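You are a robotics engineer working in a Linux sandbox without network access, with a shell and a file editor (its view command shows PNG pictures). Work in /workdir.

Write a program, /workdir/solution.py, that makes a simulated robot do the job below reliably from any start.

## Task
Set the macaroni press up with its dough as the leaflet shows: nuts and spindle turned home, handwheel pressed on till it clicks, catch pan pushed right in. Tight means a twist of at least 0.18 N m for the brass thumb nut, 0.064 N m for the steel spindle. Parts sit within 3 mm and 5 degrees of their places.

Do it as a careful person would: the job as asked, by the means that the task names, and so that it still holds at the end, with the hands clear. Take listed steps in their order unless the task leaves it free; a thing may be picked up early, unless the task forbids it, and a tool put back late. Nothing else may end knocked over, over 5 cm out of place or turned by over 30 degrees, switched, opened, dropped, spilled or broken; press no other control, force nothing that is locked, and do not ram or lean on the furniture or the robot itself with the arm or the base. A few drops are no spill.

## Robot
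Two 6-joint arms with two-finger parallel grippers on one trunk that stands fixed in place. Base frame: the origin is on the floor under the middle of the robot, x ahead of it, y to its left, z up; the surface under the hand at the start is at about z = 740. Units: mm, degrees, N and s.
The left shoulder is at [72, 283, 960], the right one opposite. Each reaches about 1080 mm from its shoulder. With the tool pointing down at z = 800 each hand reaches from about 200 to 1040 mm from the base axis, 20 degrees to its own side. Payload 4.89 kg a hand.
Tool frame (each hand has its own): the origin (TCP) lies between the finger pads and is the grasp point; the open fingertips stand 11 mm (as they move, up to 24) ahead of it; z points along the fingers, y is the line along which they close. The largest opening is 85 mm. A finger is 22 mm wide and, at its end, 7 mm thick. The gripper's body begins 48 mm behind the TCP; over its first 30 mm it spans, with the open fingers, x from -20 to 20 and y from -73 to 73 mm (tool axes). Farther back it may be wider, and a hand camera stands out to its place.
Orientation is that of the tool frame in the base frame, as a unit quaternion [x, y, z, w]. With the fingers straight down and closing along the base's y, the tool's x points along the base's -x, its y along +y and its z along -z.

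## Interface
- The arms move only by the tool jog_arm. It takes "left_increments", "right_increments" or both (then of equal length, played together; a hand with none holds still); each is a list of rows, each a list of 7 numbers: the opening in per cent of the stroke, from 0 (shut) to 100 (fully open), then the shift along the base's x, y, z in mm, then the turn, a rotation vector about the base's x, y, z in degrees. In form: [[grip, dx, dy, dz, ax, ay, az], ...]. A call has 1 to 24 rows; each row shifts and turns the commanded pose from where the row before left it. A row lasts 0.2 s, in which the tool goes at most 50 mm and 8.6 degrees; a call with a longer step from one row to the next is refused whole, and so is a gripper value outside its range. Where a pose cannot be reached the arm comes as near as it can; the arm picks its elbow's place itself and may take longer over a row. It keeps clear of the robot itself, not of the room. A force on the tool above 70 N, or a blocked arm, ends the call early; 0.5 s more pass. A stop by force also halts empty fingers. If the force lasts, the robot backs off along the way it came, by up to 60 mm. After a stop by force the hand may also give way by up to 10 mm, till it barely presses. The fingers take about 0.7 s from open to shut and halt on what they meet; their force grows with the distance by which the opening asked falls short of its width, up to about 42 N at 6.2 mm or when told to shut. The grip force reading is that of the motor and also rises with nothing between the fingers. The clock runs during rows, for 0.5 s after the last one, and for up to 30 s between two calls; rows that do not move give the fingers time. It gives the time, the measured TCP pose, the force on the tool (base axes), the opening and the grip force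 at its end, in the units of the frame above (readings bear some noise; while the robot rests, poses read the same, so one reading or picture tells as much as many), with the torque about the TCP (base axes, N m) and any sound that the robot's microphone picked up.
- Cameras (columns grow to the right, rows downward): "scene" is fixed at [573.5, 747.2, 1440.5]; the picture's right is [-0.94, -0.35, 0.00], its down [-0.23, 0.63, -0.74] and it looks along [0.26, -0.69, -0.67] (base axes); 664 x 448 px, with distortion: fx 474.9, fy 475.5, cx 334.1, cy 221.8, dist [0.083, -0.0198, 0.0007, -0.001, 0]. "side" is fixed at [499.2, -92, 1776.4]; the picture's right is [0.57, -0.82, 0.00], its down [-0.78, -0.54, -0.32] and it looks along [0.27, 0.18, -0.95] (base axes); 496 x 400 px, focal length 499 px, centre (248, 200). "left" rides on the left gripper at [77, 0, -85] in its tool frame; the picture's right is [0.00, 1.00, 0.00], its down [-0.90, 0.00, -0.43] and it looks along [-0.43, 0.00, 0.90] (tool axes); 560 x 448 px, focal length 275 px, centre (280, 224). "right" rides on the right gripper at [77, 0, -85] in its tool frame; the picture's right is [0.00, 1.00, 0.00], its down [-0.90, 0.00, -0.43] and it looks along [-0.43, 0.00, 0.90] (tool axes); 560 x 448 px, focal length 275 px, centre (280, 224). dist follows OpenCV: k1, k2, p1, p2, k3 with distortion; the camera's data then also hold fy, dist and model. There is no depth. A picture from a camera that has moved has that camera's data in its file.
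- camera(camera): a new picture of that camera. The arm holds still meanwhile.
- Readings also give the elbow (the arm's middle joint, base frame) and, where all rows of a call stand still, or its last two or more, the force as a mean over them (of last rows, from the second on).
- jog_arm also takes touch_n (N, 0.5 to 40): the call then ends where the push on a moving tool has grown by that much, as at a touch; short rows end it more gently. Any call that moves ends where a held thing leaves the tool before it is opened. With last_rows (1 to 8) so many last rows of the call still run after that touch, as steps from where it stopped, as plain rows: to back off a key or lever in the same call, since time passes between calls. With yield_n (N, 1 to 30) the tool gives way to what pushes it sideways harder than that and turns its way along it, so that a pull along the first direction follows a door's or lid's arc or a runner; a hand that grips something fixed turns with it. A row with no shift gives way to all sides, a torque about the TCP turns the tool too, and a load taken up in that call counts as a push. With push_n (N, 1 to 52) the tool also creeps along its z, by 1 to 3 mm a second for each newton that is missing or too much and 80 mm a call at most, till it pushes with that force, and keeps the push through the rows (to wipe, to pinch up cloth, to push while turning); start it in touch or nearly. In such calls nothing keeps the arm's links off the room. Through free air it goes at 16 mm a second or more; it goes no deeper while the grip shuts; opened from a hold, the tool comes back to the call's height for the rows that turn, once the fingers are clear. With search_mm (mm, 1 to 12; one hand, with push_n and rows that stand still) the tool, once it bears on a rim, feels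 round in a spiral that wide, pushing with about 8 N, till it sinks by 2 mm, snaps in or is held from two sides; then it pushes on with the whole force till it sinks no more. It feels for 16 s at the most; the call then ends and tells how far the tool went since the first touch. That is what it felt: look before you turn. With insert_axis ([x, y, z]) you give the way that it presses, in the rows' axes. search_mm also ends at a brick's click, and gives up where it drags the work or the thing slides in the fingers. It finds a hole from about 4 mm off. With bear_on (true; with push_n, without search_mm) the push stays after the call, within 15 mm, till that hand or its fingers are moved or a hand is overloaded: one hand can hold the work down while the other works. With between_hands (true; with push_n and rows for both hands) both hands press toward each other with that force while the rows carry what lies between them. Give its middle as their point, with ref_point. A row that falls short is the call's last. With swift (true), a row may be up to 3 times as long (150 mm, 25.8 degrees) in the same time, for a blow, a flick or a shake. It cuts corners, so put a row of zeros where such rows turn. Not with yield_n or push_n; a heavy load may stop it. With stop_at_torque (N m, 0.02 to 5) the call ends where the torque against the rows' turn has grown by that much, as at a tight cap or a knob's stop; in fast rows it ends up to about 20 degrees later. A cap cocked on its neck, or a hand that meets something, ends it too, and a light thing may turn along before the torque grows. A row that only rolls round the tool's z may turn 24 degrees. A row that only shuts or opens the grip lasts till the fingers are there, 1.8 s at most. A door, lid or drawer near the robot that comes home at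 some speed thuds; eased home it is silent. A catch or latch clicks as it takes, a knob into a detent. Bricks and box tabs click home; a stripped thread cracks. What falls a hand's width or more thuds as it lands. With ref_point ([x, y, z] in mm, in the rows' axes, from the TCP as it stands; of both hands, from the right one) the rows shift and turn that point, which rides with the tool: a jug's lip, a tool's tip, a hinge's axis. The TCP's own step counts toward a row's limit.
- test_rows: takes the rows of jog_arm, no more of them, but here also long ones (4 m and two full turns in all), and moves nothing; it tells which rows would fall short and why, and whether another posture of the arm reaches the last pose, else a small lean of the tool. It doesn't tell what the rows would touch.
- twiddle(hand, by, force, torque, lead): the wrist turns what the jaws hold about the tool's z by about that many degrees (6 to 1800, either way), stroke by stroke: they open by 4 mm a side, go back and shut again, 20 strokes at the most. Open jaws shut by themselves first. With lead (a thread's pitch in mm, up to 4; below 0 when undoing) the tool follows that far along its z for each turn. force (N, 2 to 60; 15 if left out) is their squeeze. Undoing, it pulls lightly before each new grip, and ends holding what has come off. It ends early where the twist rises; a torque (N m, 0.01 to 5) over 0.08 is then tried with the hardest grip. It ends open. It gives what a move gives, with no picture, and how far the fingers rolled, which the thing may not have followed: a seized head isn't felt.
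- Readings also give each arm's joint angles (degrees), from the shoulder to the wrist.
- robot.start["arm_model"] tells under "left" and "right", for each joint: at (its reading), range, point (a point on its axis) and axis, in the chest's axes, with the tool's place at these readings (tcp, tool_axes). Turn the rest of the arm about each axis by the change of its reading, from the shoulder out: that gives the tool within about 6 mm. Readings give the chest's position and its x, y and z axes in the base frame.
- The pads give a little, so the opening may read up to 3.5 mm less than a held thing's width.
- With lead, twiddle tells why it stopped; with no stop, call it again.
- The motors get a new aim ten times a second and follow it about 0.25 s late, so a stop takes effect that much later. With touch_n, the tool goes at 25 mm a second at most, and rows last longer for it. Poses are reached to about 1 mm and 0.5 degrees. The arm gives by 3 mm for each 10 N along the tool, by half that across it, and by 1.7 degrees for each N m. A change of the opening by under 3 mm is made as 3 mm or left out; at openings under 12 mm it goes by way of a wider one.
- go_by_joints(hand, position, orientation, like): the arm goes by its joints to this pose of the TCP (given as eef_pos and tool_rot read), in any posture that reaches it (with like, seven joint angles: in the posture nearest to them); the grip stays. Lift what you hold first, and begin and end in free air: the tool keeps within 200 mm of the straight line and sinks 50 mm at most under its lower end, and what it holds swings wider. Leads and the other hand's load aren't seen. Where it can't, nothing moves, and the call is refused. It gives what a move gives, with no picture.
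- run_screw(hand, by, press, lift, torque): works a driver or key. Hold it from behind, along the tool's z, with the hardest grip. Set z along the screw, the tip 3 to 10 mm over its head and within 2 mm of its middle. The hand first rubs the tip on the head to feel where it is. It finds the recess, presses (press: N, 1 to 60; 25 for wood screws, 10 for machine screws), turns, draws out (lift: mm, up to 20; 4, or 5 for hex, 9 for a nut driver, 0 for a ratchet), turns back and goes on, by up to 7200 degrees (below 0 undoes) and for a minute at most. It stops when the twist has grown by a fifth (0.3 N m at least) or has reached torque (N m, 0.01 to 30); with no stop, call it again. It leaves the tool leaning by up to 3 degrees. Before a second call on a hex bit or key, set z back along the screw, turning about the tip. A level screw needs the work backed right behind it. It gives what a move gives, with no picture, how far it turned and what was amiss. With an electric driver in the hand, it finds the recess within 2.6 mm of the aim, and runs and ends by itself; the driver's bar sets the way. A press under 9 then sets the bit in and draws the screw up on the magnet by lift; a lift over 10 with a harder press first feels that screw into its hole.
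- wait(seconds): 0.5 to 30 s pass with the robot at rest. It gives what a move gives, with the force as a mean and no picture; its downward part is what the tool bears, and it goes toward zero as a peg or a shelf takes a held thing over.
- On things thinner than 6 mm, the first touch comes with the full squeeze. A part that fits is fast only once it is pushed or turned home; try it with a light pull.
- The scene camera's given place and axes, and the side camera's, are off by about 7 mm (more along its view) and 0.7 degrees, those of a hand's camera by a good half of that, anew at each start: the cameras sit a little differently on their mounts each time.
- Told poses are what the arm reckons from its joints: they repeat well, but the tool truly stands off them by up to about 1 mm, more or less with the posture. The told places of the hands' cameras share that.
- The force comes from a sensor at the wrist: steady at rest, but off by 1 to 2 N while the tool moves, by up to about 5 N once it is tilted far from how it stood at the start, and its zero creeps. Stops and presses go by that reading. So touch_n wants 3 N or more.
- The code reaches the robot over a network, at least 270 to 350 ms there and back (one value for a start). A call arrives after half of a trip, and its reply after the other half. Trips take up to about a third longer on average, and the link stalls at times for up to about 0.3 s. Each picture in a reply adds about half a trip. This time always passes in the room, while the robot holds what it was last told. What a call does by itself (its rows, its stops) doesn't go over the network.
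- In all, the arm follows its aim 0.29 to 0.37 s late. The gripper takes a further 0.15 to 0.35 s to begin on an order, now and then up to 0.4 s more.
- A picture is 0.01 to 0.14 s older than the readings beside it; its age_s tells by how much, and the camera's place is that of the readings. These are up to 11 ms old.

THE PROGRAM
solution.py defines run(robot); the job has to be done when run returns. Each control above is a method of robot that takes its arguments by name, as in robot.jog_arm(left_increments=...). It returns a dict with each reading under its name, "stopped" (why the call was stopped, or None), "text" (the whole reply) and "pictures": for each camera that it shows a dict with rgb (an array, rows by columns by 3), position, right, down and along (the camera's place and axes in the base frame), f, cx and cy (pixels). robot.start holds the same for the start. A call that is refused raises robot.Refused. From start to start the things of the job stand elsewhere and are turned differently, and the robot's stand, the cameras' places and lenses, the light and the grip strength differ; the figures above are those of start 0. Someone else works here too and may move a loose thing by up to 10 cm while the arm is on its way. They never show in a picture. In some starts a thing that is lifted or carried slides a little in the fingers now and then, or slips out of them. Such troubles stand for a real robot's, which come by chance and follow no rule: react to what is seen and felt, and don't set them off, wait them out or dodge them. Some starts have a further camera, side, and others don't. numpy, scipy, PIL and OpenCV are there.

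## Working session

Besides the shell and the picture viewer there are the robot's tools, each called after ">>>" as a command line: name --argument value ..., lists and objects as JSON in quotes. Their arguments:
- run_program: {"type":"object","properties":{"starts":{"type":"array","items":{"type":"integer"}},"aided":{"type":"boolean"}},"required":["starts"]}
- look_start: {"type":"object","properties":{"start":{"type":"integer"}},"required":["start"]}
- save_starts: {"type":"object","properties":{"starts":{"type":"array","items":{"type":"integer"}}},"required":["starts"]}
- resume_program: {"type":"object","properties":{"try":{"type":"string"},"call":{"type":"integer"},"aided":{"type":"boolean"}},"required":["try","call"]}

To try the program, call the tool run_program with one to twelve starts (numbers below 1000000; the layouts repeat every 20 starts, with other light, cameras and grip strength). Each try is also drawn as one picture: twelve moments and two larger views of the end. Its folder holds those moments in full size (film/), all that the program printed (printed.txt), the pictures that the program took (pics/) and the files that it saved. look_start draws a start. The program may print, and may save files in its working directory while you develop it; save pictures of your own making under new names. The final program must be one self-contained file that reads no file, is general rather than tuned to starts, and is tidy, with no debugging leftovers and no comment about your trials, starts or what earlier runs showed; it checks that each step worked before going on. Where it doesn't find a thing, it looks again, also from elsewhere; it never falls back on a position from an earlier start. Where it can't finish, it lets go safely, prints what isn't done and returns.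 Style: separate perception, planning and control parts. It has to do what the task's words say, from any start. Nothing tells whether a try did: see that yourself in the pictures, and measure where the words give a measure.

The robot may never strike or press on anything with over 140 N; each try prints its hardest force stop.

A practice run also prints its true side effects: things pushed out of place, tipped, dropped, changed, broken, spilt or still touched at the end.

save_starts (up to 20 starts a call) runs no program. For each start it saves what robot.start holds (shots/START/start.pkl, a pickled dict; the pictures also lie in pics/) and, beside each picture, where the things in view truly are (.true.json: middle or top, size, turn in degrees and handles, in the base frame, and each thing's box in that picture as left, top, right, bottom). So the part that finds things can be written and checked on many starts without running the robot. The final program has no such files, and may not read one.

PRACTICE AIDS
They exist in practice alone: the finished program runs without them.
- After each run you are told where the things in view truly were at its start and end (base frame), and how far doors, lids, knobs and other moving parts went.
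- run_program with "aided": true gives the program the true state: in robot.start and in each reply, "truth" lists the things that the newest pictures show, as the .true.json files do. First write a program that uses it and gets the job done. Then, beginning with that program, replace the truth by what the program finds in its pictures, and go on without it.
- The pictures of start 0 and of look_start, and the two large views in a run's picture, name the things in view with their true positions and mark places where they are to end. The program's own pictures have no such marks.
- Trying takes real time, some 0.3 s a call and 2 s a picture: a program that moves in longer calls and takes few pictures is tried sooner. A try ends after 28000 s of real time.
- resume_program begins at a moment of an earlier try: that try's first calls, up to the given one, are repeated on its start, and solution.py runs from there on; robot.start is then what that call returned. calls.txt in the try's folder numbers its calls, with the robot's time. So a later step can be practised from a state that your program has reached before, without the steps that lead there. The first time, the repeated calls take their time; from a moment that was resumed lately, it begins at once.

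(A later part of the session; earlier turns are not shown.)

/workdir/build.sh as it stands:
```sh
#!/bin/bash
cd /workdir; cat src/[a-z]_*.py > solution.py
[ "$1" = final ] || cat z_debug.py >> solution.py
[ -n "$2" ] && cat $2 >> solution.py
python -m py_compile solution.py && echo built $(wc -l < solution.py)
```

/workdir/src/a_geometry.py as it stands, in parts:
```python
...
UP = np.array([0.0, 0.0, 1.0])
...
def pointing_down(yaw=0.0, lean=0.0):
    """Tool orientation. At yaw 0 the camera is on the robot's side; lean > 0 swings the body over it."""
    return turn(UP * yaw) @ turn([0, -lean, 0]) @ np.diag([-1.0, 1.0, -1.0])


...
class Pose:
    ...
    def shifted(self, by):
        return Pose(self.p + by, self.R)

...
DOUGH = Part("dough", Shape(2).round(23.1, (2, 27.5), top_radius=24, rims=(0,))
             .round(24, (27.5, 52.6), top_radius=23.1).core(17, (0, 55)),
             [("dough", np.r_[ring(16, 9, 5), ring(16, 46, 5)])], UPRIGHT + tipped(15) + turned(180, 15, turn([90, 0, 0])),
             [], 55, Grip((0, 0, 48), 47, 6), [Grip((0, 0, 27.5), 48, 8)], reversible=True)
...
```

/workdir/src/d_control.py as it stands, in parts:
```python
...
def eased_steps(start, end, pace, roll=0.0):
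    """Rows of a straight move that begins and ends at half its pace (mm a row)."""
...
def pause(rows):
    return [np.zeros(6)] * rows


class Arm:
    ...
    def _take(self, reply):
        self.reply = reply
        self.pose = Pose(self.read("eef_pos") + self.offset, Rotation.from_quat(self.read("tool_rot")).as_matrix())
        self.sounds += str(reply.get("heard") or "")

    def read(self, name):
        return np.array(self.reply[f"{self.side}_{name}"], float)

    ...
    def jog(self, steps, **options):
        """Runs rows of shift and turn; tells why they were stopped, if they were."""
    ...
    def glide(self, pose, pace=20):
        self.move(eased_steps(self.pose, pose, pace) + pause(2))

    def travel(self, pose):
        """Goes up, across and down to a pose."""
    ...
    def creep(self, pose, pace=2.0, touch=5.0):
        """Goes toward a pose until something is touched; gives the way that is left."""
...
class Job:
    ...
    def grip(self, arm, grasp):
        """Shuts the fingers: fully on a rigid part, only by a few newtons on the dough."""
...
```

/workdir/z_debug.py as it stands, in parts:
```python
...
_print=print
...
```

>>> run_program --starts '[42,59,41,40]' --aided true

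```text
start 42: the program ran to its end; ended at 28 s after 13 calls; force stops 0; side effects: press dough broken; picture: runs/017_start42/film.png
truly, at the start (base frame, mm): red press stand middle [683.0, -131.0, 837.0], turned -164.0 degrees; brass macaroni die middle [592.0, 73.0, 757.0], turned -154.0 degrees; steel barrel middle [791.0, 34.0, 786.0], turned -137.0 degrees; pasta dough middle [649.0, 177.0, 776.0], turned -48.0 degrees; white plunger middle [701.0, 64.0, 763.0], turned -86.0 degrees; red press bridge middle [580.0, -352.0, 756.0], turned 87.0 degrees; steel catch pan middle [764.0, 200.0, 759.0], turned -101.0 degrees; brass thumb nut middle [677.0, -273.0, 757.0], turned -127.0 degrees; brass thumb nut middle [667.0, -424.0, 757.0], turned 137.0 degrees; steel spindle middle [759.0, -413.0, 792.0], turned -89.0 degrees; black handwheel middle [777.0, -342.0, 762.0], turned 97.0 degrees; fittings board middle [677.0, -360.0, 759.0], turned -89.0 degrees; dough board middle [696.0, 108.0, 744.0], turned -86.0 degrees; red napkin middle [669.0, -658.0, 758.0], its own corners [[664.0, -743.0, 741.0], [583.0, -625.0, 741.0], [612.0, -613.0, 741.0], [769.0, -625.0, 741.0]], 29% lying open
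truly, at the end (base frame, mm): red press stand middle [683.0, -131.0, 837.0], turned -164.0 degrees; brass macaroni die middle [592.0, 73.0, 757.0], turned -154.0 degrees; steel barrel middle [791.0, 34.0, 786.0], turned -137.0 degrees; pasta dough middle [649.0, 178.0, 776.0], turned -48.0 degrees; white plunger middle [701.0, 64.0, 763.0], turned -86.0 degrees; red press bridge middle [580.0, -352.0, 756.0], turned 87.0 degrees; steel catch pan middle [764.0, 200.0, 759.0], turned -101.0 degrees; brass thumb nut middle [677.0, -273.0, 757.0], turned -127.0 degrees; brass thumb nut middle [667.0, -424.0, 757.0], turned 137.0 degrees; steel spindle middle [759.0, -413.0, 792.0], turned -89.0 degrees; black handwheel middle [777.0, -342.0, 762.0], turned 97.0 degrees; dough board middle [696.0, 108.0, 744.0], turned -86.0 degrees; press leaflet middle [958.0, 92.0, 873.0], turned -87.0 degrees; blue t-shirt middle [697.0, 455.0, 784.0], its own corners (two of the hem, then the upper outer ends) [[809.0, 458.0, 743.0], [695.0, 455.0, 741.0], [797.0, 526.0, 741.0], [773.0, 395.0, 741.0]], the middle of its top edge [574.0, 486.0, 743.0], 12% lying open; fittings board middle [677.0, -360.0, 759.0], turned -89.0 degrees; red napkin middle [669.0, -658.0, 758.0], its own corners [[664.0, -743.0, 741.0], [583.0, -625.0, 741.0], [612.0, -613.0, 741.0], [769.0, -625.0, 741.0]], 29% lying open
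D48.6 e2.1@80
41.5/0.6! 41.5/1.4 41.5/1.0 dz2 D45.9 e4.3@92

start 59: the program ran to its end; ended at 27 s after 13 calls; force stops 0; side effects: press dough broken; picture: runs/017_start59/film.png
truly, at the start (base frame, mm): red press stand middle [780.0, -85.0, 837.0], turned -87.0 degrees; brass macaroni die middle [657.0, 71.0, 757.0], turned 96.0 degrees; steel barrel middle [848.0, 124.0, 786.0], turned -69.0 degrees; pasta dough middle [612.0, 217.0, 776.0], turned 67.0 degrees; white plunger middle [733.0, 117.0, 763.0], turned -89.0 degrees; red press bridge middle [610.0, -310.0, 755.0], turned 123.0 degrees; steel catch pan middle [786.0, 215.0, 759.0], turned -89.0 degrees; brass thumb nut middle [742.0, -317.0, 757.0], turned -145.0 degrees; brass thumb nut middle [689.0, -439.0, 748.0], turned 117.0 degrees; steel spindle middle [820.0, -365.0, 792.0], turned -90.0 degrees; black handwheel middle [805.0, -298.0, 762.0], turned 85.0 degrees; dough board middle [730.0, 162.0, 744.0], turned -89.0 degrees; fittings board middle [740.0, -310.0, 759.0], turned -90.0 degrees; blue t-shirt middle [747.0, 505.0, 784.0], its own corners (two of the hem, then the upper outer ends) [[859.0, 508.0, 743.0], [745.0, 505.0, 741.0], [847.0, 576.0, 741.0], [823.0, 445.0, 741.0]], the middle of its top edge [624.0, 536.0, 743.0], 12% lying open
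truly, at the end (base frame, mm): red press stand middle [780.0, -85.0, 837.0], turned -87.0 degrees; brass macaroni die middle [657.0, 71.0, 757.0], turned 96.0 degrees; steel barrel middle [848.0, 124.0, 786.0], turned -69.0 degrees; pasta dough middle [613.0, 217.0, 776.0], turned 66.0 degrees; white plunger middle [733.0, 117.0, 763.0], turned -89.0 degrees; red press bridge middle [610.0, -310.0, 755.0], turned 123.0 degrees; steel catch pan middle [786.0, 215.0, 759.0], turned -89.0 degrees; brass thumb nut middle [742.0, -317.0, 757.0], turned -145.0 degrees; brass thumb nut middle [689.0, -439.0, 748.0], turned 117.0 degrees; steel spindle middle [820.0, -365.0, 792.0], turned -90.0 degrees; black handwheel middle [805.0, -298.0, 762.0], turned 85.0 degrees; dough board middle [730.0, 162.0, 744.0], turned -89.0 degrees; blue t-shirt middle [747.0, 505.0, 784.0], its own corners (two of the hem, then the upper outer ends) [[859.0, 508.0, 743.0], [745.0, 505.0, 741.0], [847.0, 576.0, 741.0], [823.0, 445.0, 741.0]], the middle of its top edge [624.0, 536.0, 743.0], 12% lying open; press leaflet middle [1015.0, 108.0, 873.0], turned -90.0 degrees; fittings board middle [740.0, -310.0, 759.0], turned -90.0 degrees
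D43.7 e0.7@76
42.1/0.1! 42.1/0.8 42.1/0.8 dz0 D41.2 e4.6@86

start 41: the program ran to its end; ended at 72 s after 33 calls; force stops 0; side effects: press dough broken; picture: runs/017_start41/film.png
truly, at the start (base frame, mm): red press stand middle [593.0, -23.0, 837.0], turned -7.0 degrees; brass macaroni die middle [491.0, 165.0, 757.0], turned 83.0 degrees; steel barrel middle [668.0, 176.0, 786.0], turned -95.0 degrees; pasta dough middle [494.0, 260.0, 776.0], turned 179.0 degrees; white plunger middle [586.0, 184.0, 763.0], turned -95.0 degrees; red press bridge middle [501.0, -274.0, 756.0], turned -78.0 degrees; steel catch pan middle [637.0, 291.0, 759.0], turned 49.0 degrees; brass thumb nut middle [551.0, -159.0, 752.0], turned -114.0 degrees; brass thumb nut middle [552.0, -280.0, 757.0], turned 72.0 degrees; steel spindle middle [679.0, -293.0, 792.0], turned -78.0 degrees; black handwheel middle [669.0, -216.0, 762.0], turned 43.0 degrees; dough board middle [588.0, 229.0, 744.0], turned -95.0 degrees; fittings board middle [589.0, -256.0, 759.0], turned -78.0 degrees; press leaflet middle [849.0, 148.0, 873.0], turned -96.0 degrees; blue t-shirt middle [598.0, 554.0, 784.0], its own corners (two of the hem, then the upper outer ends) [[709.0, 558.0, 743.0], [595.0, 555.0, 741.0], [698.0, 625.0, 741.0], [673.0, 495.0, 741.0]], the middle of its top edge [475.0, 586.0, 743.0], 12% lying open
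truly, at the end (base frame, mm): red press stand middle [593.0, -23.0, 837.0], turned -7.0 degrees; brass macaroni die middle [491.0, 165.0, 757.0], turned 83.0 degrees; steel barrel middle [668.0, 176.0, 786.0], turned -95.0 degrees; pasta dough middle [495.0, 257.0, 776.0], turned 178.0 degrees; white plunger middle [586.0, 184.0, 763.0], turned -95.0 degrees; red press bridge middle [501.0, -274.0, 756.0], turned -78.0 degrees; steel catch pan middle [637.0, 291.0, 759.0], turned 49.0 degrees; brass thumb nut middle [551.0, -159.0, 752.0], turned -114.0 degrees; brass thumb nut middle [552.0, -280.0, 757.0], turned 72.0 degrees; steel spindle middle [679.0, -293.0, 792.0], turned -78.0 degrees; black handwheel middle [669.0, -216.0, 762.0], turned 43.0 degrees; dough board middle [588.0, 229.0, 744.0], turned -95.0 degrees; blue t-shirt middle [598.0, 554.0, 784.0], its own corners (two of the hem, then the upper outer ends) [[709.0, 558.0, 743.0], [595.0, 555.0, 741.0], [698.0, 625.0, 741.0], [673.0, 495.0, 741.0]], the middle of its top edge [475.0, 586.0, 743.0], 12% lying open; press leaflet middle [849.0, 148.0, 873.0], turned -96.0 degrees; fittings board middle [589.0, -256.0, 759.0], turned -78.0 degrees
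D47.2 e1.1@176
48.3/1.7! 42.2/4.9 42.2/4.0 dz0 D47.1 e1.3@174
42.2/4.6 42.2/4.7 42.2/4.2 dz1 D47.1 e1.4@170
41.1/1.2! 41.1/2.0 41.1/1.2 dz-0 D45.4 e4.6@92

start 40: the program ran to its end; ended at 167 s after 83 calls; force stops 0; side effects: none; picture: runs/017_start40/film.png
truly, at the start (base frame, mm): red press stand middle [702.0, 12.0, 837.0], turned -82.0 degrees; brass macaroni die middle [622.0, 345.0, 757.0], turned 104.0 degrees; steel barrel middle [848.0, 215.0, 786.0], turned -46.0 degrees; pasta dough middle [698.0, 353.0, 776.0], turned -169.0 degrees; white plunger middle [612.0, 240.0, 761.0], turned 141.0 degrees; red press bridge middle [640.0, -209.0, 756.0], turned -88.0 degrees; steel catch pan middle [797.0, 312.0, 759.0], turned -90.0 degrees; brass thumb nut middle [729.0, -139.0, 757.0], turned -78.0 degrees; brass thumb nut middle [739.0, -235.0, 757.0], turned -106.0 degrees; steel spindle middle [811.0, -260.0, 792.0], turned -88.0 degrees; black handwheel middle [863.0, -163.0, 757.0], turned 84.0 degrees; fittings board middle [730.0, -207.0, 759.0], turned -88.0 degrees; dough board middle [740.0, 260.0, 744.0], turned -90.0 degrees
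truly, at the end (base frame, mm): red press stand middle [702.0, 12.0, 837.0], turned -82.0 degrees; brass macaroni die middle [622.0, 345.0, 757.0], turned 104.0 degrees; steel barrel middle [848.0, 215.0, 786.0], turned -46.0 degrees; pasta dough middle [698.0, 345.0, 776.0], turned -171.0 degrees; white plunger middle [612.0, 240.0, 761.0], turned 141.0 degrees; red press bridge middle [640.0, -209.0, 756.0], turned -88.0 degrees; steel catch pan middle [797.0, 312.0, 759.0], turned -90.0 degrees; brass thumb nut middle [729.0, -139.0, 757.0], turned -78.0 degrees; brass thumb nut middle [739.0, -235.0, 757.0], turned -106.0 degrees; steel spindle middle [811.0, -260.0, 792.0], turned -88.0 degrees; black handwheel middle [863.0, -163.0, 757.0], turned 84.0 degrees; dough board middle [740.0, 260.0, 744.0], turned -90.0 degrees; blue t-shirt middle [748.0, 604.0, 784.0], its own corners (two of the hem, then the upper outer ends) [[859.0, 608.0, 743.0], [745.0, 605.0, 741.0], [848.0, 675.0, 741.0], [823.0, 545.0, 741.0]], the middle of its top edge [625.0, 636.0, 743.0], 12% lying open; press leaflet middle [1016.0, 235.0, 873.0], turned -88.0 degrees; fittings board middle [730.0, -207.0, 759.0], turned -88.0 degrees
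D46.8 e1.7@91
42.4/3.9 42.4/3.6 42.4/3.8 dz-0 D46.9 e1.4@87
42.0/3.6 42.0/3.0 42.0/3.6 dz0 D46.9 e1.9@85
42.0/4.1 42.0/4.2 42.0/4.2 dz-1 D46.7 e1.4@90
41.6/4.8 41.6/3.5 41.6/4.6 dz0 D46.9 e1.5@91
42.4/3.9! 42.4/3.5 42.4/3.4 dz1 D46.8 e1.6@89
42.0/4.0 42.0/3.7 42.0/4.3 dz-1 D46.9 e1.9@85
42.0/4.9 42.0/3.8 42.0/4.0 dz0 D46.8 e1.4@90
42.0/4.7 41.6/3.7 41.6/4.5 dz-1 D47.0 e1.9@91
```

```bash
cd /workdir && cat > x_dough.py <<'E'

def run(robot):
    job=Job(robot); arm=job.left; arm.scene.stand=None
    job.scene.risk=lambda *a,**k:0
    def tr(): return [t for t in arm.reply['truth'] if 'dough' in t['name'] and 'board' not in t['name']][0]
    base=np.array(tr()['centre'],float)-UP*27.5
    arm.opening=67
    arm.travel(Pose(base+UP*120,pointing_down(0)))
    def go(os):
        arm._take(robot.jog_arm(left_increments=[[100*o/85,0,0,0,0,0,0] for o in os])); arm.opening=os[-1]
        return f'{arm.read("gripper_width")}/{arm.read("finger_force")}'+('!' if arm.reply['stopped'] else '')
    _print('free',go([60]),go([59,58]),go([57,56,55,54]),go([53.5,53,52.5,52,51.5,51,50.5,50]),go([49]),go([48]),go([47]),go([46.4]),go([46.4]),go([49.4]),go([45.4]),go([48.6,44.4]))
    for yaw in (0,90):
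        R=pointing_down(yaw); d=0; arm.opening=67
        base=np.r_[tr()['centre'][:2],base[2]]
        arm.glide(Pose(base+UP*85,R)); arm.glide(Pose(base+UP*DOUGH.grip.level,R),10)
        out=[]
        for i in range(14):
            go([55-d]); go([55-d])
            s=[go([o-d]) for o in LADDER][-2:]
            go([np.clip(arm.read('gripper_width'),arm.opening-1,arm.opening+1)]); w,f=arm.read('gripper_width'),arm.read('finger_force')
            out.append(f'{s[0]},{s[1]}>{w}/{f}')
            if '!' in s[1] and f<1.3: d+=2.5; out.append('D')
        _print(yaw,' '.join(out))
        go([67]); go([67]); arm.glide(Pose(base+UP*85,R))
LADDER=(48.4,45.2,42)
E
./build.sh debug x_dough.py
```

```text
built 1694
```

>>> run_program --starts '[42,59]' --aided true

```text
start 42: the program ran to its end; ended at 291 s after 191 calls; force stops 0; side effects: press dough broken; picture: runs/018_start42/film.png
truly, at the start (base frame, mm): red press stand middle [683.0, -131.0, 837.0], turned -164.0 degrees; brass macaroni die middle [592.0, 73.0, 757.0], turned -154.0 degrees; steel barrel middle [791.0, 34.0, 786.0], turned -137.0 degrees; pasta dough middle [649.0, 177.0, 776.0], turned -48.0 degrees; white plunger middle [701.0, 64.0, 763.0], turned -86.0 degrees; red press bridge middle [580.0, -352.0, 756.0], turned 87.0 degrees; steel catch pan middle [764.0, 200.0, 759.0], turned -101.0 degrees; brass thumb nut middle [677.0, -273.0, 757.0], turned -127.0 degrees; brass thumb nut middle [667.0, -424.0, 757.0], turned 137.0 degrees; steel spindle middle [759.0, -413.0, 792.0], turned -89.0 degrees; black handwheel middle [777.0, -342.0, 762.0], turned 97.0 degrees; fittings board middle [677.0, -360.0, 759.0], turned -89.0 degrees; dough board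 middle [696.0, 108.0, 744.0], turned -86.0 degrees; red napkin middle [669.0, -658.0, 758.0], its own corners [[664.0, -743.0, 741.0], [583.0, -625.0, 741.0], [612.0, -613.0, 741.0], [769.0, -625.0, 741.0]], 29% lying open
truly, at the end (base frame, mm): red press stand middle [683.0, -131.0, 837.0], turned -164.0 degrees; brass macaroni die middle [592.0, 73.0, 757.0], turned -154.0 degrees; steel barrel middle [791.0, 34.0, 786.0], turned -137.0 degrees; pasta dough middle [649.0, 177.0, 776.0], turned -45.0 degrees; white plunger middle [701.0, 64.0, 763.0], turned -86.0 degrees; red press bridge middle [580.0, -352.0, 756.0], turned 87.0 degrees; steel catch pan middle [764.0, 200.0, 759.0], turned -101.0 degrees; brass thumb nut middle [677.0, -273.0, 757.0], turned -127.0 degrees; brass thumb nut middle [667.0, -424.0, 757.0], turned 137.0 degrees; steel spindle middle [759.0, -413.0, 792.0], turned -89.0 degrees; black handwheel middle [777.0, -342.0, 762.0], turned 97.0 degrees; dough board middle [696.0, 108.0, 744.0], turned -86.0 degrees; blue t-shirt middle [697.0, 455.0, 784.0], its own corners (two of the hem, then the upper outer ends) [[809.0, 458.0, 743.0], [695.0, 455.0, 741.0], [797.0, 526.0, 741.0], [773.0, 395.0, 741.0]], the middle of its top edge [574.0, 486.0, 743.0], 12% lying open; press leaflet middle [958.0, 92.0, 873.0], turned -87.0 degrees; fittings board middle [677.0, -360.0, 759.0], turned -89.0 degrees; red napkin middle [669.0, -658.0, 758.0], its own corners [[664.0, -743.0, 741.0], [583.0, -625.0, 741.0], [612.0, -613.0, 741.0], [769.0, -625.0, 741.0]], 29% lying open
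free 60.5/0.0 57.2/0.0 54.5/0.1 51.2/0.1 48.5/0.1 48.5/0.0 48.5/0.1 48.5/0.0 48.5/0.1 48.5/0.1 45.2/0.1 44.5/0.1
0 45.5/0.7,41.2/3.6>41.2/4.5 45.2/1.1,41.2/4.5>41.2/3.1 45.2/1.3,41.5/2.6>41.5/2.8 46.0/0.4,41.5/3.5>41.5/3.0 45.5/0.6,42.5/0.0!>42.8/0.5 D 42.8/0.9,40.5/0.8!>40.5/1.0 D 40.5/0.9,36.5/4.5>36.5/4.5 40.5/1.7,36.5/5.2>36.5/4.9 41.5/0.0!,38.8/10.1!>37.2/2.7 40.5/0.9,36.0/3.7>36.0/3.8 40.0/1.4,36.8/2.9>36.8/3.1 40.8/0.2,36.5/3.3>36.5/3.3 40.8/0.4,36.5/2.9>36.5/3.6 40.5/1.2,36.0/3.6>36.0/3.7
90 45.2/1.5,40.8/3.3>40.8/3.2 45.2/0.9,41.5/2.7>41.5/2.4 46.0/0.7,41.2/2.8>41.2/3.1 45.5/1.0,41.2/3.4>41.2/3.9 45.2/0.9,42.5/1.7!>42.5/1.5 45.2/0.0,41.5/1.3>41.5/2.1 45.5/0.1,41.2/2.2>41.2/2.0 45.2/0.0,42.5/1.6>42.5/1.4 45.2/0.1,51.5/0.0!>42.5/1.0 D 42.8/1.4,40.5/1.0!>40.5/0.9 D 40.5/0.7,36.5/4.5>36.5/4.7 40.8/1.2,37.5/3.3!>37.2/1.8 40.0/0.0,36.5/2.5>36.5/3.2 40.0/0.0,36.0/3.4>36.0/3.7

start 59: the program ran to its end; ended at 297 s after 191 calls; force stops 0; side effects: press dough broken; picture: runs/018_start59/film.png
truly, at the start (base frame, mm): red press stand middle [780.0, -85.0, 837.0], turned -87.0 degrees; brass macaroni die middle [657.0, 71.0, 757.0], turned 96.0 degrees; steel barrel middle [848.0, 124.0, 786.0], turned -69.0 degrees; pasta dough middle [612.0, 217.0, 776.0], turned 67.0 degrees; white plunger middle [733.0, 117.0, 763.0], turned -89.0 degrees; red press bridge middle [610.0, -310.0, 755.0], turned 123.0 degrees; steel catch pan middle [786.0, 215.0, 759.0], turned -89.0 degrees; brass thumb nut middle [742.0, -317.0, 757.0], turned -145.0 degrees; brass thumb nut middle [689.0, -439.0, 748.0], turned 117.0 degrees; steel spindle middle [820.0, -365.0, 792.0], turned -90.0 degrees; black handwheel middle [805.0, -298.0, 762.0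], turned 85.0 degrees; dough board middle [730.0, 162.0, 744.0], turned -89.0 degrees; fittings board middle [740.0, -310.0, 759.0], turned -90.0 degrees; blue t-shirt middle [747.0, 505.0, 784.0], its own corners (two of the hem, then the upper outer ends) [[859.0, 508.0, 743.0], [745.0, 505.0, 741.0], [847.0, 576.0, 741.0], [823.0, 445.0, 741.0]], the middle of its top edge [624.0, 536.0, 743.0], 12% lying open
truly, at the end (base frame, mm): red press stand middle [780.0, -85.0, 837.0], turned -87.0 degrees; brass macaroni die middle [657.0, 71.0, 757.0], turned 96.0 degrees; steel barrel middle [848.0, 124.0, 786.0], turned -69.0 degrees; pasta dough middle [612.0, 217.0, 776.0], turned 63.0 degrees; white plunger middle [733.0, 117.0, 763.0], turned -89.0 degrees; red press bridge middle [610.0, -310.0, 755.0], turned 123.0 degrees; steel catch pan middle [786.0, 215.0, 759.0], turned -89.0 degrees; brass thumb nut middle [742.0, -317.0, 757.0], turned -145.0 degrees; brass thumb nut middle [689.0, -439.0, 748.0], turned 117.0 degrees; steel spindle middle [820.0, -365.0, 792.0], turned -90.0 degrees; black handwheel middle [805.0, -298.0, 762.0], turned 85.0 degrees; dough board middle [730.0, 162.0, 744.0], turned -89.0 degrees; blue t-shirt middle [747.0, 505.0, 784.0], its own corners (two of the hem, then the upper outer ends) [[859.0, 508.0, 743.0], [745.0, 505.0, 741.0], [847.0, 576.0, 741.0], [823.0, 445.0, 741.0]], the middle of its top edge [624.0, 536.0, 743.0], 12% lying open; fittings board middle [740.0, -310.0, 759.0], turned -90.0 degrees; press leaflet middle [1015.0, 108.0, 873.0], turned -90.0 degrees
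free 60.5/0.1 57.2/0.1 54.3/0.1 51.3/0.1 48.3/0.1 48.3/0.1 48.3/0.1 48.3/0.1 48.3/0.0 48.3/0.1 45.1/0.0 44.8/0.0
0 45.9/1.1,40.8/3.8>40.8/4.5 45.9/1.2,42.4/3.3!>42.4/2.4 45.6/0.3,40.5/4.2>40.8/4.3 45.6/0.9,40.8/3.7>40.8/3.7 45.6/1.2,40.8/4.2>40.8/4.3 45.6/0.5,42.1/0.1!>42.4/0.8 D 43.2/0.7,38.3/3.3>38.3/3.8 43.2/0.8,40.0/0.5!>40.0/0.4 D 40.0/0.9,37.3/1.8!>37.3/1.3 40.0/0.0,36.5/1.6>36.5/1.6 40.5/0.0,36.5/1.4>36.5/2.0 40.5/0.0,36.5/1.8>36.5/1.7 40.5/0.1,36.5/2.1>36.5/2.0 40.5/0.0,36.5/2.0>36.5/1.8
90 45.6/0.7,42.4/0.9!>42.1/0.6 D 43.2/0.6,40.0/0.0!>40.5/0.8 D 40.5/1.4,35.6/5.2>35.6/5.2 40.8/1.2,37.5/2.5!>37.3/1.1 D 36.5/1.9,34.3/4.6>34.3/4.4 36.5/2.2,34.3/4.2>34.3/4.2 36.5/2.2,34.3/3.9>34.3/4.2 38.1/0.1,33.2/5.4>33.5/5.4 36.5/1.9,34.3/4.2>34.3/3.9 38.1/0.0,33.2/5.3>33.5/5.5 36.5/1.6,34.3/4.0>34.3/4.0 36.5/2.2,34.3/4.1>34.3/4.5 38.1/0.0,33.5/6.3>33.5/6.1 37.5/1.0,35.1/1.5!>34.8/0.8 D
```

```bash
cd /workdir && cat > x_dough.py <<'E'

def run(robot):
    job=Job(robot); arm=job.left; arm.scene.stand=None
    job.scene.risk=lambda *a,**k:0
    def tr(): return [t for t in arm.reply['truth'] if 'dough' in t['name'] and 'board' not in t['name']][0]
    base=np.array(tr()['centre'],float)-UP*27.5
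    arm.opening=67
    R=pointing_down(0)
    arm.travel(Pose(base+UP*120,R))
    def rd(st): return f'{arm.read("gripper_width")}/{arm.read("finger_force")}/{arm.read("contact_force")[2]}'+('!' if st else '')
    for o in (44,43,42,42,41):
        base=np.r_[tr()['centre'][:2],base[2]]
        arm.opening=o; arm.glide(Pose(base+UP*(55+22.3+3),R),10); s=[rd(0)]
        for k in range(6):
            s.append(rd(arm.jog([np.r_[0,0,-1,0,0,0]]*3+pause(1))))
        p=arm.pose; s.append(f'z{p.p[2]-base[2]-22.3:.1f} t{tr()["tilt"]}')
        s.append(rd(arm.jog(eased_steps(p,p.shifted(UP*25),10)+pause(2)))+f' dz{tr()["centre"][2]-27.5-base[2]:.0f}')
        arm.jog(eased_steps(arm.pose,p.shifted(UP*1),8)+pause(2))
        _print(o,' '.join(s))
        arm.opening=67; arm.jog(pause(3)); arm.glide(Pose(base+UP*85,R))
E
./build.sh debug x_dough.py
```

```text
built 1688
```

>>> run_program --starts '[42,59]' --aided true

```text
start 42: the program ran to its end; ended at 110 s after 56 calls; force stops 0; side effects: none; picture: runs/019_start42/film.png
truly, at the start (base frame, mm): red press stand middle [683.0, -131.0, 837.0], turned -164.0 degrees; brass macaroni die middle [592.0, 73.0, 757.0], turned -154.0 degrees; steel barrel middle [791.0, 34.0, 786.0], turned -137.0 degrees; pasta dough middle [649.0, 177.0, 776.0], turned -48.0 degrees; white plunger middle [701.0, 64.0, 763.0], turned -86.0 degrees; red press bridge middle [580.0, -352.0, 756.0], turned 87.0 degrees; steel catch pan middle [764.0, 200.0, 759.0], turned -101.0 degrees; brass thumb nut middle [677.0, -273.0, 757.0], turned -127.0 degrees; brass thumb nut middle [667.0, -424.0, 757.0], turned 137.0 degrees; steel spindle middle [759.0, -413.0, 792.0], turned -89.0 degrees; black handwheel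 middle [777.0, -342.0, 762.0], turned 97.0 degrees; fittings board middle [677.0, -360.0, 759.0], turned -89.0 degrees; dough board middle [696.0, 108.0, 744.0], turned -86.0 degrees; red napkin middle [669.0, -658.0, 758.0], its own corners [[664.0, -743.0, 741.0], [583.0, -625.0, 741.0], [612.0, -613.0, 741.0], [769.0, -625.0, 741.0]], 29% lying open
truly, at the end (base frame, mm): red press stand middle [683.0, -131.0, 837.0], turned -164.0 degrees; brass macaroni die middle [592.0, 73.0, 757.0], turned -154.0 degrees; steel barrel middle [791.0, 34.0, 786.0], turned -137.0 degrees; pasta dough middle [650.0, 181.0, 776.0], turned -45.0 degrees; white plunger middle [701.0, 64.0, 763.0], turned -87.0 degrees; red press bridge middle [580.0, -352.0, 756.0], turned 87.0 degrees; steel catch pan middle [764.0, 200.0, 759.0], turned -101.0 degrees; brass thumb nut middle [677.0, -273.0, 757.0], turned -127.0 degrees; brass thumb nut middle [667.0, -424.0, 757.0], turned 137.0 degrees; steel spindle middle [759.0, -413.0, 792.0], turned -89.0 degrees; black handwheel middle [777.0, -342.0, 762.0], turned 97.0 degrees; dough board middle [697.0, 109.0, 744.0], turned -87.0 degrees; blue t-shirt middle [697.0, 455.0, 784.0], its own corners (two of the hem, then the upper outer ends) [[809.0, 458.0, 743.0], [695.0, 455.0, 741.0], [797.0, 526.0, 741.0], [773.0, 395.0, 741.0]], the middle of its top edge [574.0, 486.0, 743.0], 12% lying open; press leaflet middle [958.0, 92.0, 873.0], turned -87.0 degrees; fittings board middle [677.0, -360.0, 759.0], turned -89.0 degrees; red napkin middle [669.0, -658.0, 758.0], its own corners [[664.0, -743.0, 741.0], [583.0, -625.0, 741.0], [612.0, -613.0, 741.0], [769.0, -625.0, 741.0]], 29% lying open
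44 44.5/0.1/0.5 44.5/0.2/0.6 44.5/0.5/1.1 44.8/2.0/3.0 44.8/1.8/1.8 44.8/2.3/3.2 44.8/1.8/2.5 z40.9 t1 44.5/0.0/-0.3 dz0
43 43.5/0.0/0.9 43.5/0.2/1.1 43.5/0.4/1.0 44.0/1.4/4.6 44.5/4.1/1.3 42.0/2.6/4.2 42.5/3.7/3.7! z41.5 t1 42.0/2.3/-0.8 dz25
42 42.0/0.2/0.6 42.0/0.1/1.1 42.0/0.1/0.2 42.0/0.4/4.5 42.5/1.2/6.5 42.5/2.0/8.9 43.5/6.1/13.6 z45.2 t3 42.0/0.1/-0.6! dz0
42 41.5/0.0/0.5 41.5/0.1/0.5 41.5/0.8/1.7 42.0/0.6/6.9 42.0/1.2/6.6 42.0/1.9/10.6 42.5/2.5/13.7 z44.6 t0 41.5/0.0/0.3 dz0
41 41.2/0.1/0.8 41.2/0.0/0.7 41.2/0.7/3.1 41.2/1.5/5.4 41.2/1.8/24.0 41.5/1.4/10.3 41.5/2.3/13.5 z44.8 t0 41.2/0.1/0.2 dz0

start 59: the program ran to its end; ended at 110 s after 56 calls; force stops 0; side effects: none; picture: runs/019_start59/film.png
truly, at the start (base frame, mm): red press stand middle [780.0, -85.0, 837.0], turned -87.0 degrees; brass macaroni die middle [657.0, 71.0, 757.0], turned 96.0 degrees; steel barrel middle [848.0, 124.0, 786.0], turned -69.0 degrees; pasta dough middle [612.0, 217.0, 776.0], turned 67.0 degrees; white plunger middle [733.0, 117.0, 763.0], turned -89.0 degrees; red press bridge middle [610.0, -310.0, 755.0], turned 123.0 degrees; steel catch pan middle [786.0, 215.0, 759.0], turned -89.0 degrees; brass thumb nut middle [742.0, -317.0, 757.0], turned -145.0 degrees; brass thumb nut middle [689.0, -439.0, 748.0], turned 117.0 degrees; steel spindle middle [820.0, -365.0, 792.0], turned -90.0 degrees; black handwheel middle [805.0, -298.0, 762.0], turned 85.0 degrees; dough board middle [730.0, 162.0, 744.0], turned -89.0 degrees; fittings board middle [740.0, -310.0, 759.0], turned -90.0 degrees; blue t-shirt middle [747.0, 505.0, 784.0], its own corners (two of the hem, then the upper outer ends) [[859.0, 508.0, 743.0], [745.0, 505.0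, 741.0], [847.0, 576.0, 741.0], [823.0, 445.0, 741.0]], the middle of its top edge [624.0, 536.0, 743.0], 12% lying open
truly, at the end (base frame, mm): red press stand middle [780.0, -85.0, 837.0], turned -87.0 degrees; brass macaroni die middle [657.0, 71.0, 757.0], turned 96.0 degrees; steel barrel middle [848.0, 124.0, 786.0], turned -69.0 degrees; pasta dough middle [615.0, 221.0, 776.0], turned 63.0 degrees; white plunger middle [733.0, 117.0, 763.0], turned -89.0 degrees; red press bridge middle [610.0, -310.0, 755.0], turned 123.0 degrees; steel catch pan middle [786.0, 215.0, 759.0], turned -89.0 degrees; brass thumb nut middle [742.0, -317.0, 757.0], turned -145.0 degrees; brass thumb nut middle [689.0, -439.0, 748.0], turned 117.0 degrees; steel spindle middle [820.0, -365.0, 792.0], turned -90.0 degrees; black handwheel middle [805.0, -298.0, 762.0], turned 85.0 degrees; dough board middle [730.0, 161.0, 744.0], turned -89.0 degrees; blue t-shirt middle [747.0, 505.0, 784.0], its own corners (two of the hem, then the upper outer ends) [[859.0, 508.0, 743.0], [745.0, 505.0, 741.0], [847.0, 576.0, 741.0], [823.0, 445.0, 741.0]], the middle of its top edge [624.0, 536.0, 743.0], 12% lying open; fittings board middle [740.0, -310.0, 759.0], turned -90.0 degrees; press leaflet middle [1015.0, 108.0, 873.0], turned -90.0 degrees
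44 44.3/0.1/0.3 44.3/0.1/0.7 44.3/0.1/0.6 44.3/1.0/2.8 44.8/2.6/4.0 44.8/2.1/3.2 44.8/2.3/3.6 z41.4 t1 44.3/0.0/-0.1 dz0
43 43.2/0.2/0.6 43.2/0.1/1.4 43.2/0.0/0.5 43.5/1.2/2.6 43.5/1.4/5.5 43.2/1.6/0.6 43.5/2.8/3.6 z41.2 t0 43.2/0.5/-1.4 dz24
42 42.4/0.0/0.6 42.4/0.1/0.8 42.4/0.8/1.2 42.4/0.2/3.3 42.4/1.6/2.4 43.5/7.6/0.8 41.6/3.8/4.9 z42.1 t0 41.3/2.6/-1.1 dz23
42 42.4/0.0/-0.4 42.4/0.0/0.2 42.4/0.1/2.1 42.4/0.6/3.1 42.9/1.4/7.2 43.2/3.9/7.4 43.5/7.4/0.5! z40.4 t1 42.1/0.2/0.4! dz0
41 40.5/0.0/0.2 40.5/0.2/-0.3 40.5/0.2/-0.2 40.8/0.6/1.8 40.8/1.3/6.0 41.3/2.4/2.5 41.3/2.7/3.4 z41.3 t1 40.8/0.9/-1.1 dz24
```

```bash
cd /workdir && cat > x_dough.py <<'E'

def run(robot):
    job=Job(robot); arm=job.left; arm.scene.stand=None
    job.scene.risk=lambda *a,**k:0
    def tr(): return [t for t in robot.camera(camera='left')['truth'] if 'dough' in t['name'] and 'board' not in t['name']][0]
    base=np.array(tr()['centre'],float)-UP*27.5
    arm.opening=67
    R=pointing_down(0)
    arm.travel(Pose(base+UP*120,R))
    def rd(st): return f'{arm.read("gripper_width")}/{arm.read("finger_force")}/{arm.read("contact_force")[2]}'+('!' if st else '')
    for by,lead,f in ((-10,-1,3),(-200,-1,3),(-200,-1,4)):
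        base=np.r_[tr()['centre'][:2],base[2]]
        arm.opening=50; arm.glide(Pose(base+UP*DOUGH.grip.level,R),10) if 0 else None
        arm.opening=60; arm.glide(Pose(base+UP*DOUGH.grip.level,R),10); arm.opening=50; arm.jog(pause(1))
        t0=arm.reply['time_s']
        try: r=robot.twiddle(hand='left',by=by,force=f,lead=lead)
        except robot.Refused as e: _print('refused',e); continue
        arm._take(r); _print(by,f,f"{r['time_s']-t0:.1f}s",rd(0),r['text'][:230].replace('\n',' '),r['stopped'],tr()['centre'])
        arm.opening=67; arm.jog(pause(3)); arm.glide(Pose(base+UP*85,R))
E
./build.sh debug x_dough.py
```

```text
built 1687
```

>>> run_program --starts '[42]' --aided true

```text
start 42: the program ran to its end; ended at 89 s after 23 calls; force stops 0; side effects: press dough broken; picture: runs/020_start42/film.png
truly, at the start (base frame, mm): red press stand middle [683.0, -131.0, 837.0], turned -164.0 degrees; brass macaroni die middle [592.0, 73.0, 757.0], turned -154.0 degrees; steel barrel middle [791.0, 34.0, 786.0], turned -137.0 degrees; pasta dough middle [649.0, 177.0, 776.0], turned -48.0 degrees; white plunger middle [701.0, 64.0, 763.0], turned -86.0 degrees; red press bridge middle [580.0, -352.0, 756.0], turned 87.0 degrees; steel catch pan middle [764.0, 200.0, 759.0], turned -101.0 degrees; brass thumb nut middle [677.0, -273.0, 757.0], turned -127.0 degrees; brass thumb nut middle [667.0, -424.0, 757.0], turned 137.0 degrees; steel spindle middle [759.0, -413.0, 792.0], turned -89.0 degrees; black handwheel middle [777.0, -342.0, 762.0], turned 97.0 degrees; fittings board middle [677.0, -360.0, 759.0], turned -89.0 degrees; dough board middle [696.0, 108.0, 744.0], turned -86.0 degrees; red napkin middle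 [669.0, -658.0, 758.0], its own corners [[664.0, -743.0, 741.0], [583.0, -625.0, 741.0], [612.0, -613.0, 741.0], [769.0, -625.0, 741.0]], 29% lying open
truly, at the end (base frame, mm): red press stand middle [683.0, -131.0, 837.0], turned -164.0 degrees; brass macaroni die middle [592.0, 73.0, 757.0], turned -154.0 degrees; steel barrel middle [791.0, 34.0, 786.0], turned -137.0 degrees; pasta dough middle [651.0, 178.0, 776.0], turned -18.0 degrees; white plunger middle [701.0, 64.0, 763.0], turned -86.0 degrees; red press bridge middle [580.0, -352.0, 756.0], turned 87.0 degrees; steel catch pan middle [764.0, 200.0, 759.0], turned -101.0 degrees; brass thumb nut middle [677.0, -273.0, 757.0], turned -127.0 degrees; brass thumb nut middle [667.0, -424.0, 757.0], turned 137.0 degrees; steel spindle middle [759.0, -413.0, 792.0], turned -89.0 degrees; black handwheel middle [777.0, -342.0, 762.0], turned 97.0 degrees; dough board middle [696.0, 108.0, 744.0], turned -86.0 degrees; blue t-shirt middle [697.0, 455.0, 784.0], its own corners (two of the hem, then the upper outer ends) [[809.0, 458.0, 743.0], [695.0, 455.0, 741.0], [797.0, 526.0, 741.0], [773.0, 395.0, 741.0]], the middle of its top edge [574.0, 486.0, 743.0], 12% lying open; press leaflet middle [958.0, 92.0, 873.0], turned -87.0 degrees; fittings board middle [677.0, -360.0, 759.0], turned -89.0 degrees; red napkin middle [669.0, -658.0, 758.0], its own corners [[664.0, -743.0, 741.0], [583.0, -625.0, 741.0], [612.0, -613.0, 741.0], [769.0, -625.0, 741.0]], 29% lying open
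-10 3 6.4s 26.0/0.1/0.6 time_s: 16.2 left_eef_pos: [648.8, 177.8, 815.1] left_tool_rot: [-0.085, 0.996, -0.001, -0.003] left_contact_force: [0.4, 0.3, 0.6] left_mean force: [0.74, 0.21, 0.86] left_moment: [-0.06, 0.07, 0.01] left_gripper_width: 26.0 left None [648.0, 177.0, 776.0]
-200 3 25.4s 25.5/0.0/0.7 time_s: 50.5 left_eef_pos: [647.9, 177.8, 814.2] left_tool_rot: [-0.168, 0.986, -0.004, -0.006] left_contact_force: [0.9, 0.6, 0.7] left_mean force: [0.79, 0.35, 0.47] left_moment: [-0.09, 0.14, 0.02] left_gripper_width: 25.5 left None [648.0, 177.0, 776.0]
-200 4 24.8s 25.5/0.1/0.5 time_s: 84.5 left_eef_pos: [648.7, 177.4, 813.3] left_tool_rot: [-0.172, 0.985, -0.002, 0.001] left_contact_force: [0.5, 0.0, 0.5] left_mean force: [0.46, -0.31, 0.37] left_moment: [-0.01, 0.08, 0.01] left_gripper_width: 25.5 left None [651.0, 178.0, 776.0]
```

```bash
cd /workdir
cat > x_dough.py <<'E'

def run(robot):
    job=Job(robot); arm=job.left; arm.scene.stand=None
    job.scene.risk=lambda *a,**k:0
    def tr(): return [t for t in arm.reply['truth'] if 'dough' in t['name'] and 'board' not in t['name']][0]
    base=np.array(tr()['centre'],float)-UP*27.5
    R=pointing_down(0); level=DOUGH.grip.level-DEEPER
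    arm.opening=67
    arm.travel(Pose(base+UP*120,R))
    def rd(st): return f' {arm.read("gripper_width")}/{arm.read("finger_force")}'+('!' if st else '')
    def go(o): arm.opening=o; return rd(arm.jog(pause(1)))
    def dz(): return f'({tr()["centre"][2]-27.5+level-arm.pose.p[2]:.0f})'
    for o in ASKS:
        base=np.r_[tr()['centre'][:2],base[2]]
        arm.opening=62
        arm.glide(Pose(base+UP*level,R),10)
        go(o+3.1); s=f'{o}'+go(o); p=arm.pose
        a,b,c=p.shifted(UP*25),p.shifted(UP*150),Pose(p.p+[-60,-100,150],pointing_down(30))
        s+=rd(arm.jog(eased_steps(p,a,10)+eased_steps(a,b,30)+eased_steps(b,c,30)+pause(2)))+dz()
        arm.jog(pause(20)); s+=dz()
        s+=rd(arm.jog(eased_steps(arm.pose,b,30)+eased_steps(b,a,22)+pause(2)))+dz()
        _print(s)
        arm.creep(p,3,3); go(62); go(62)
        if tr()['tilt']>20: break
    arm.glide(arm.pose.shifted(UP*100))
DEEPER=20; ASKS=(45,45,45,44.5,44.5,44.5,45,44,45,44,44.5,44.5)
E
./build.sh debug x_dough.py
```

```text
built 1694
```

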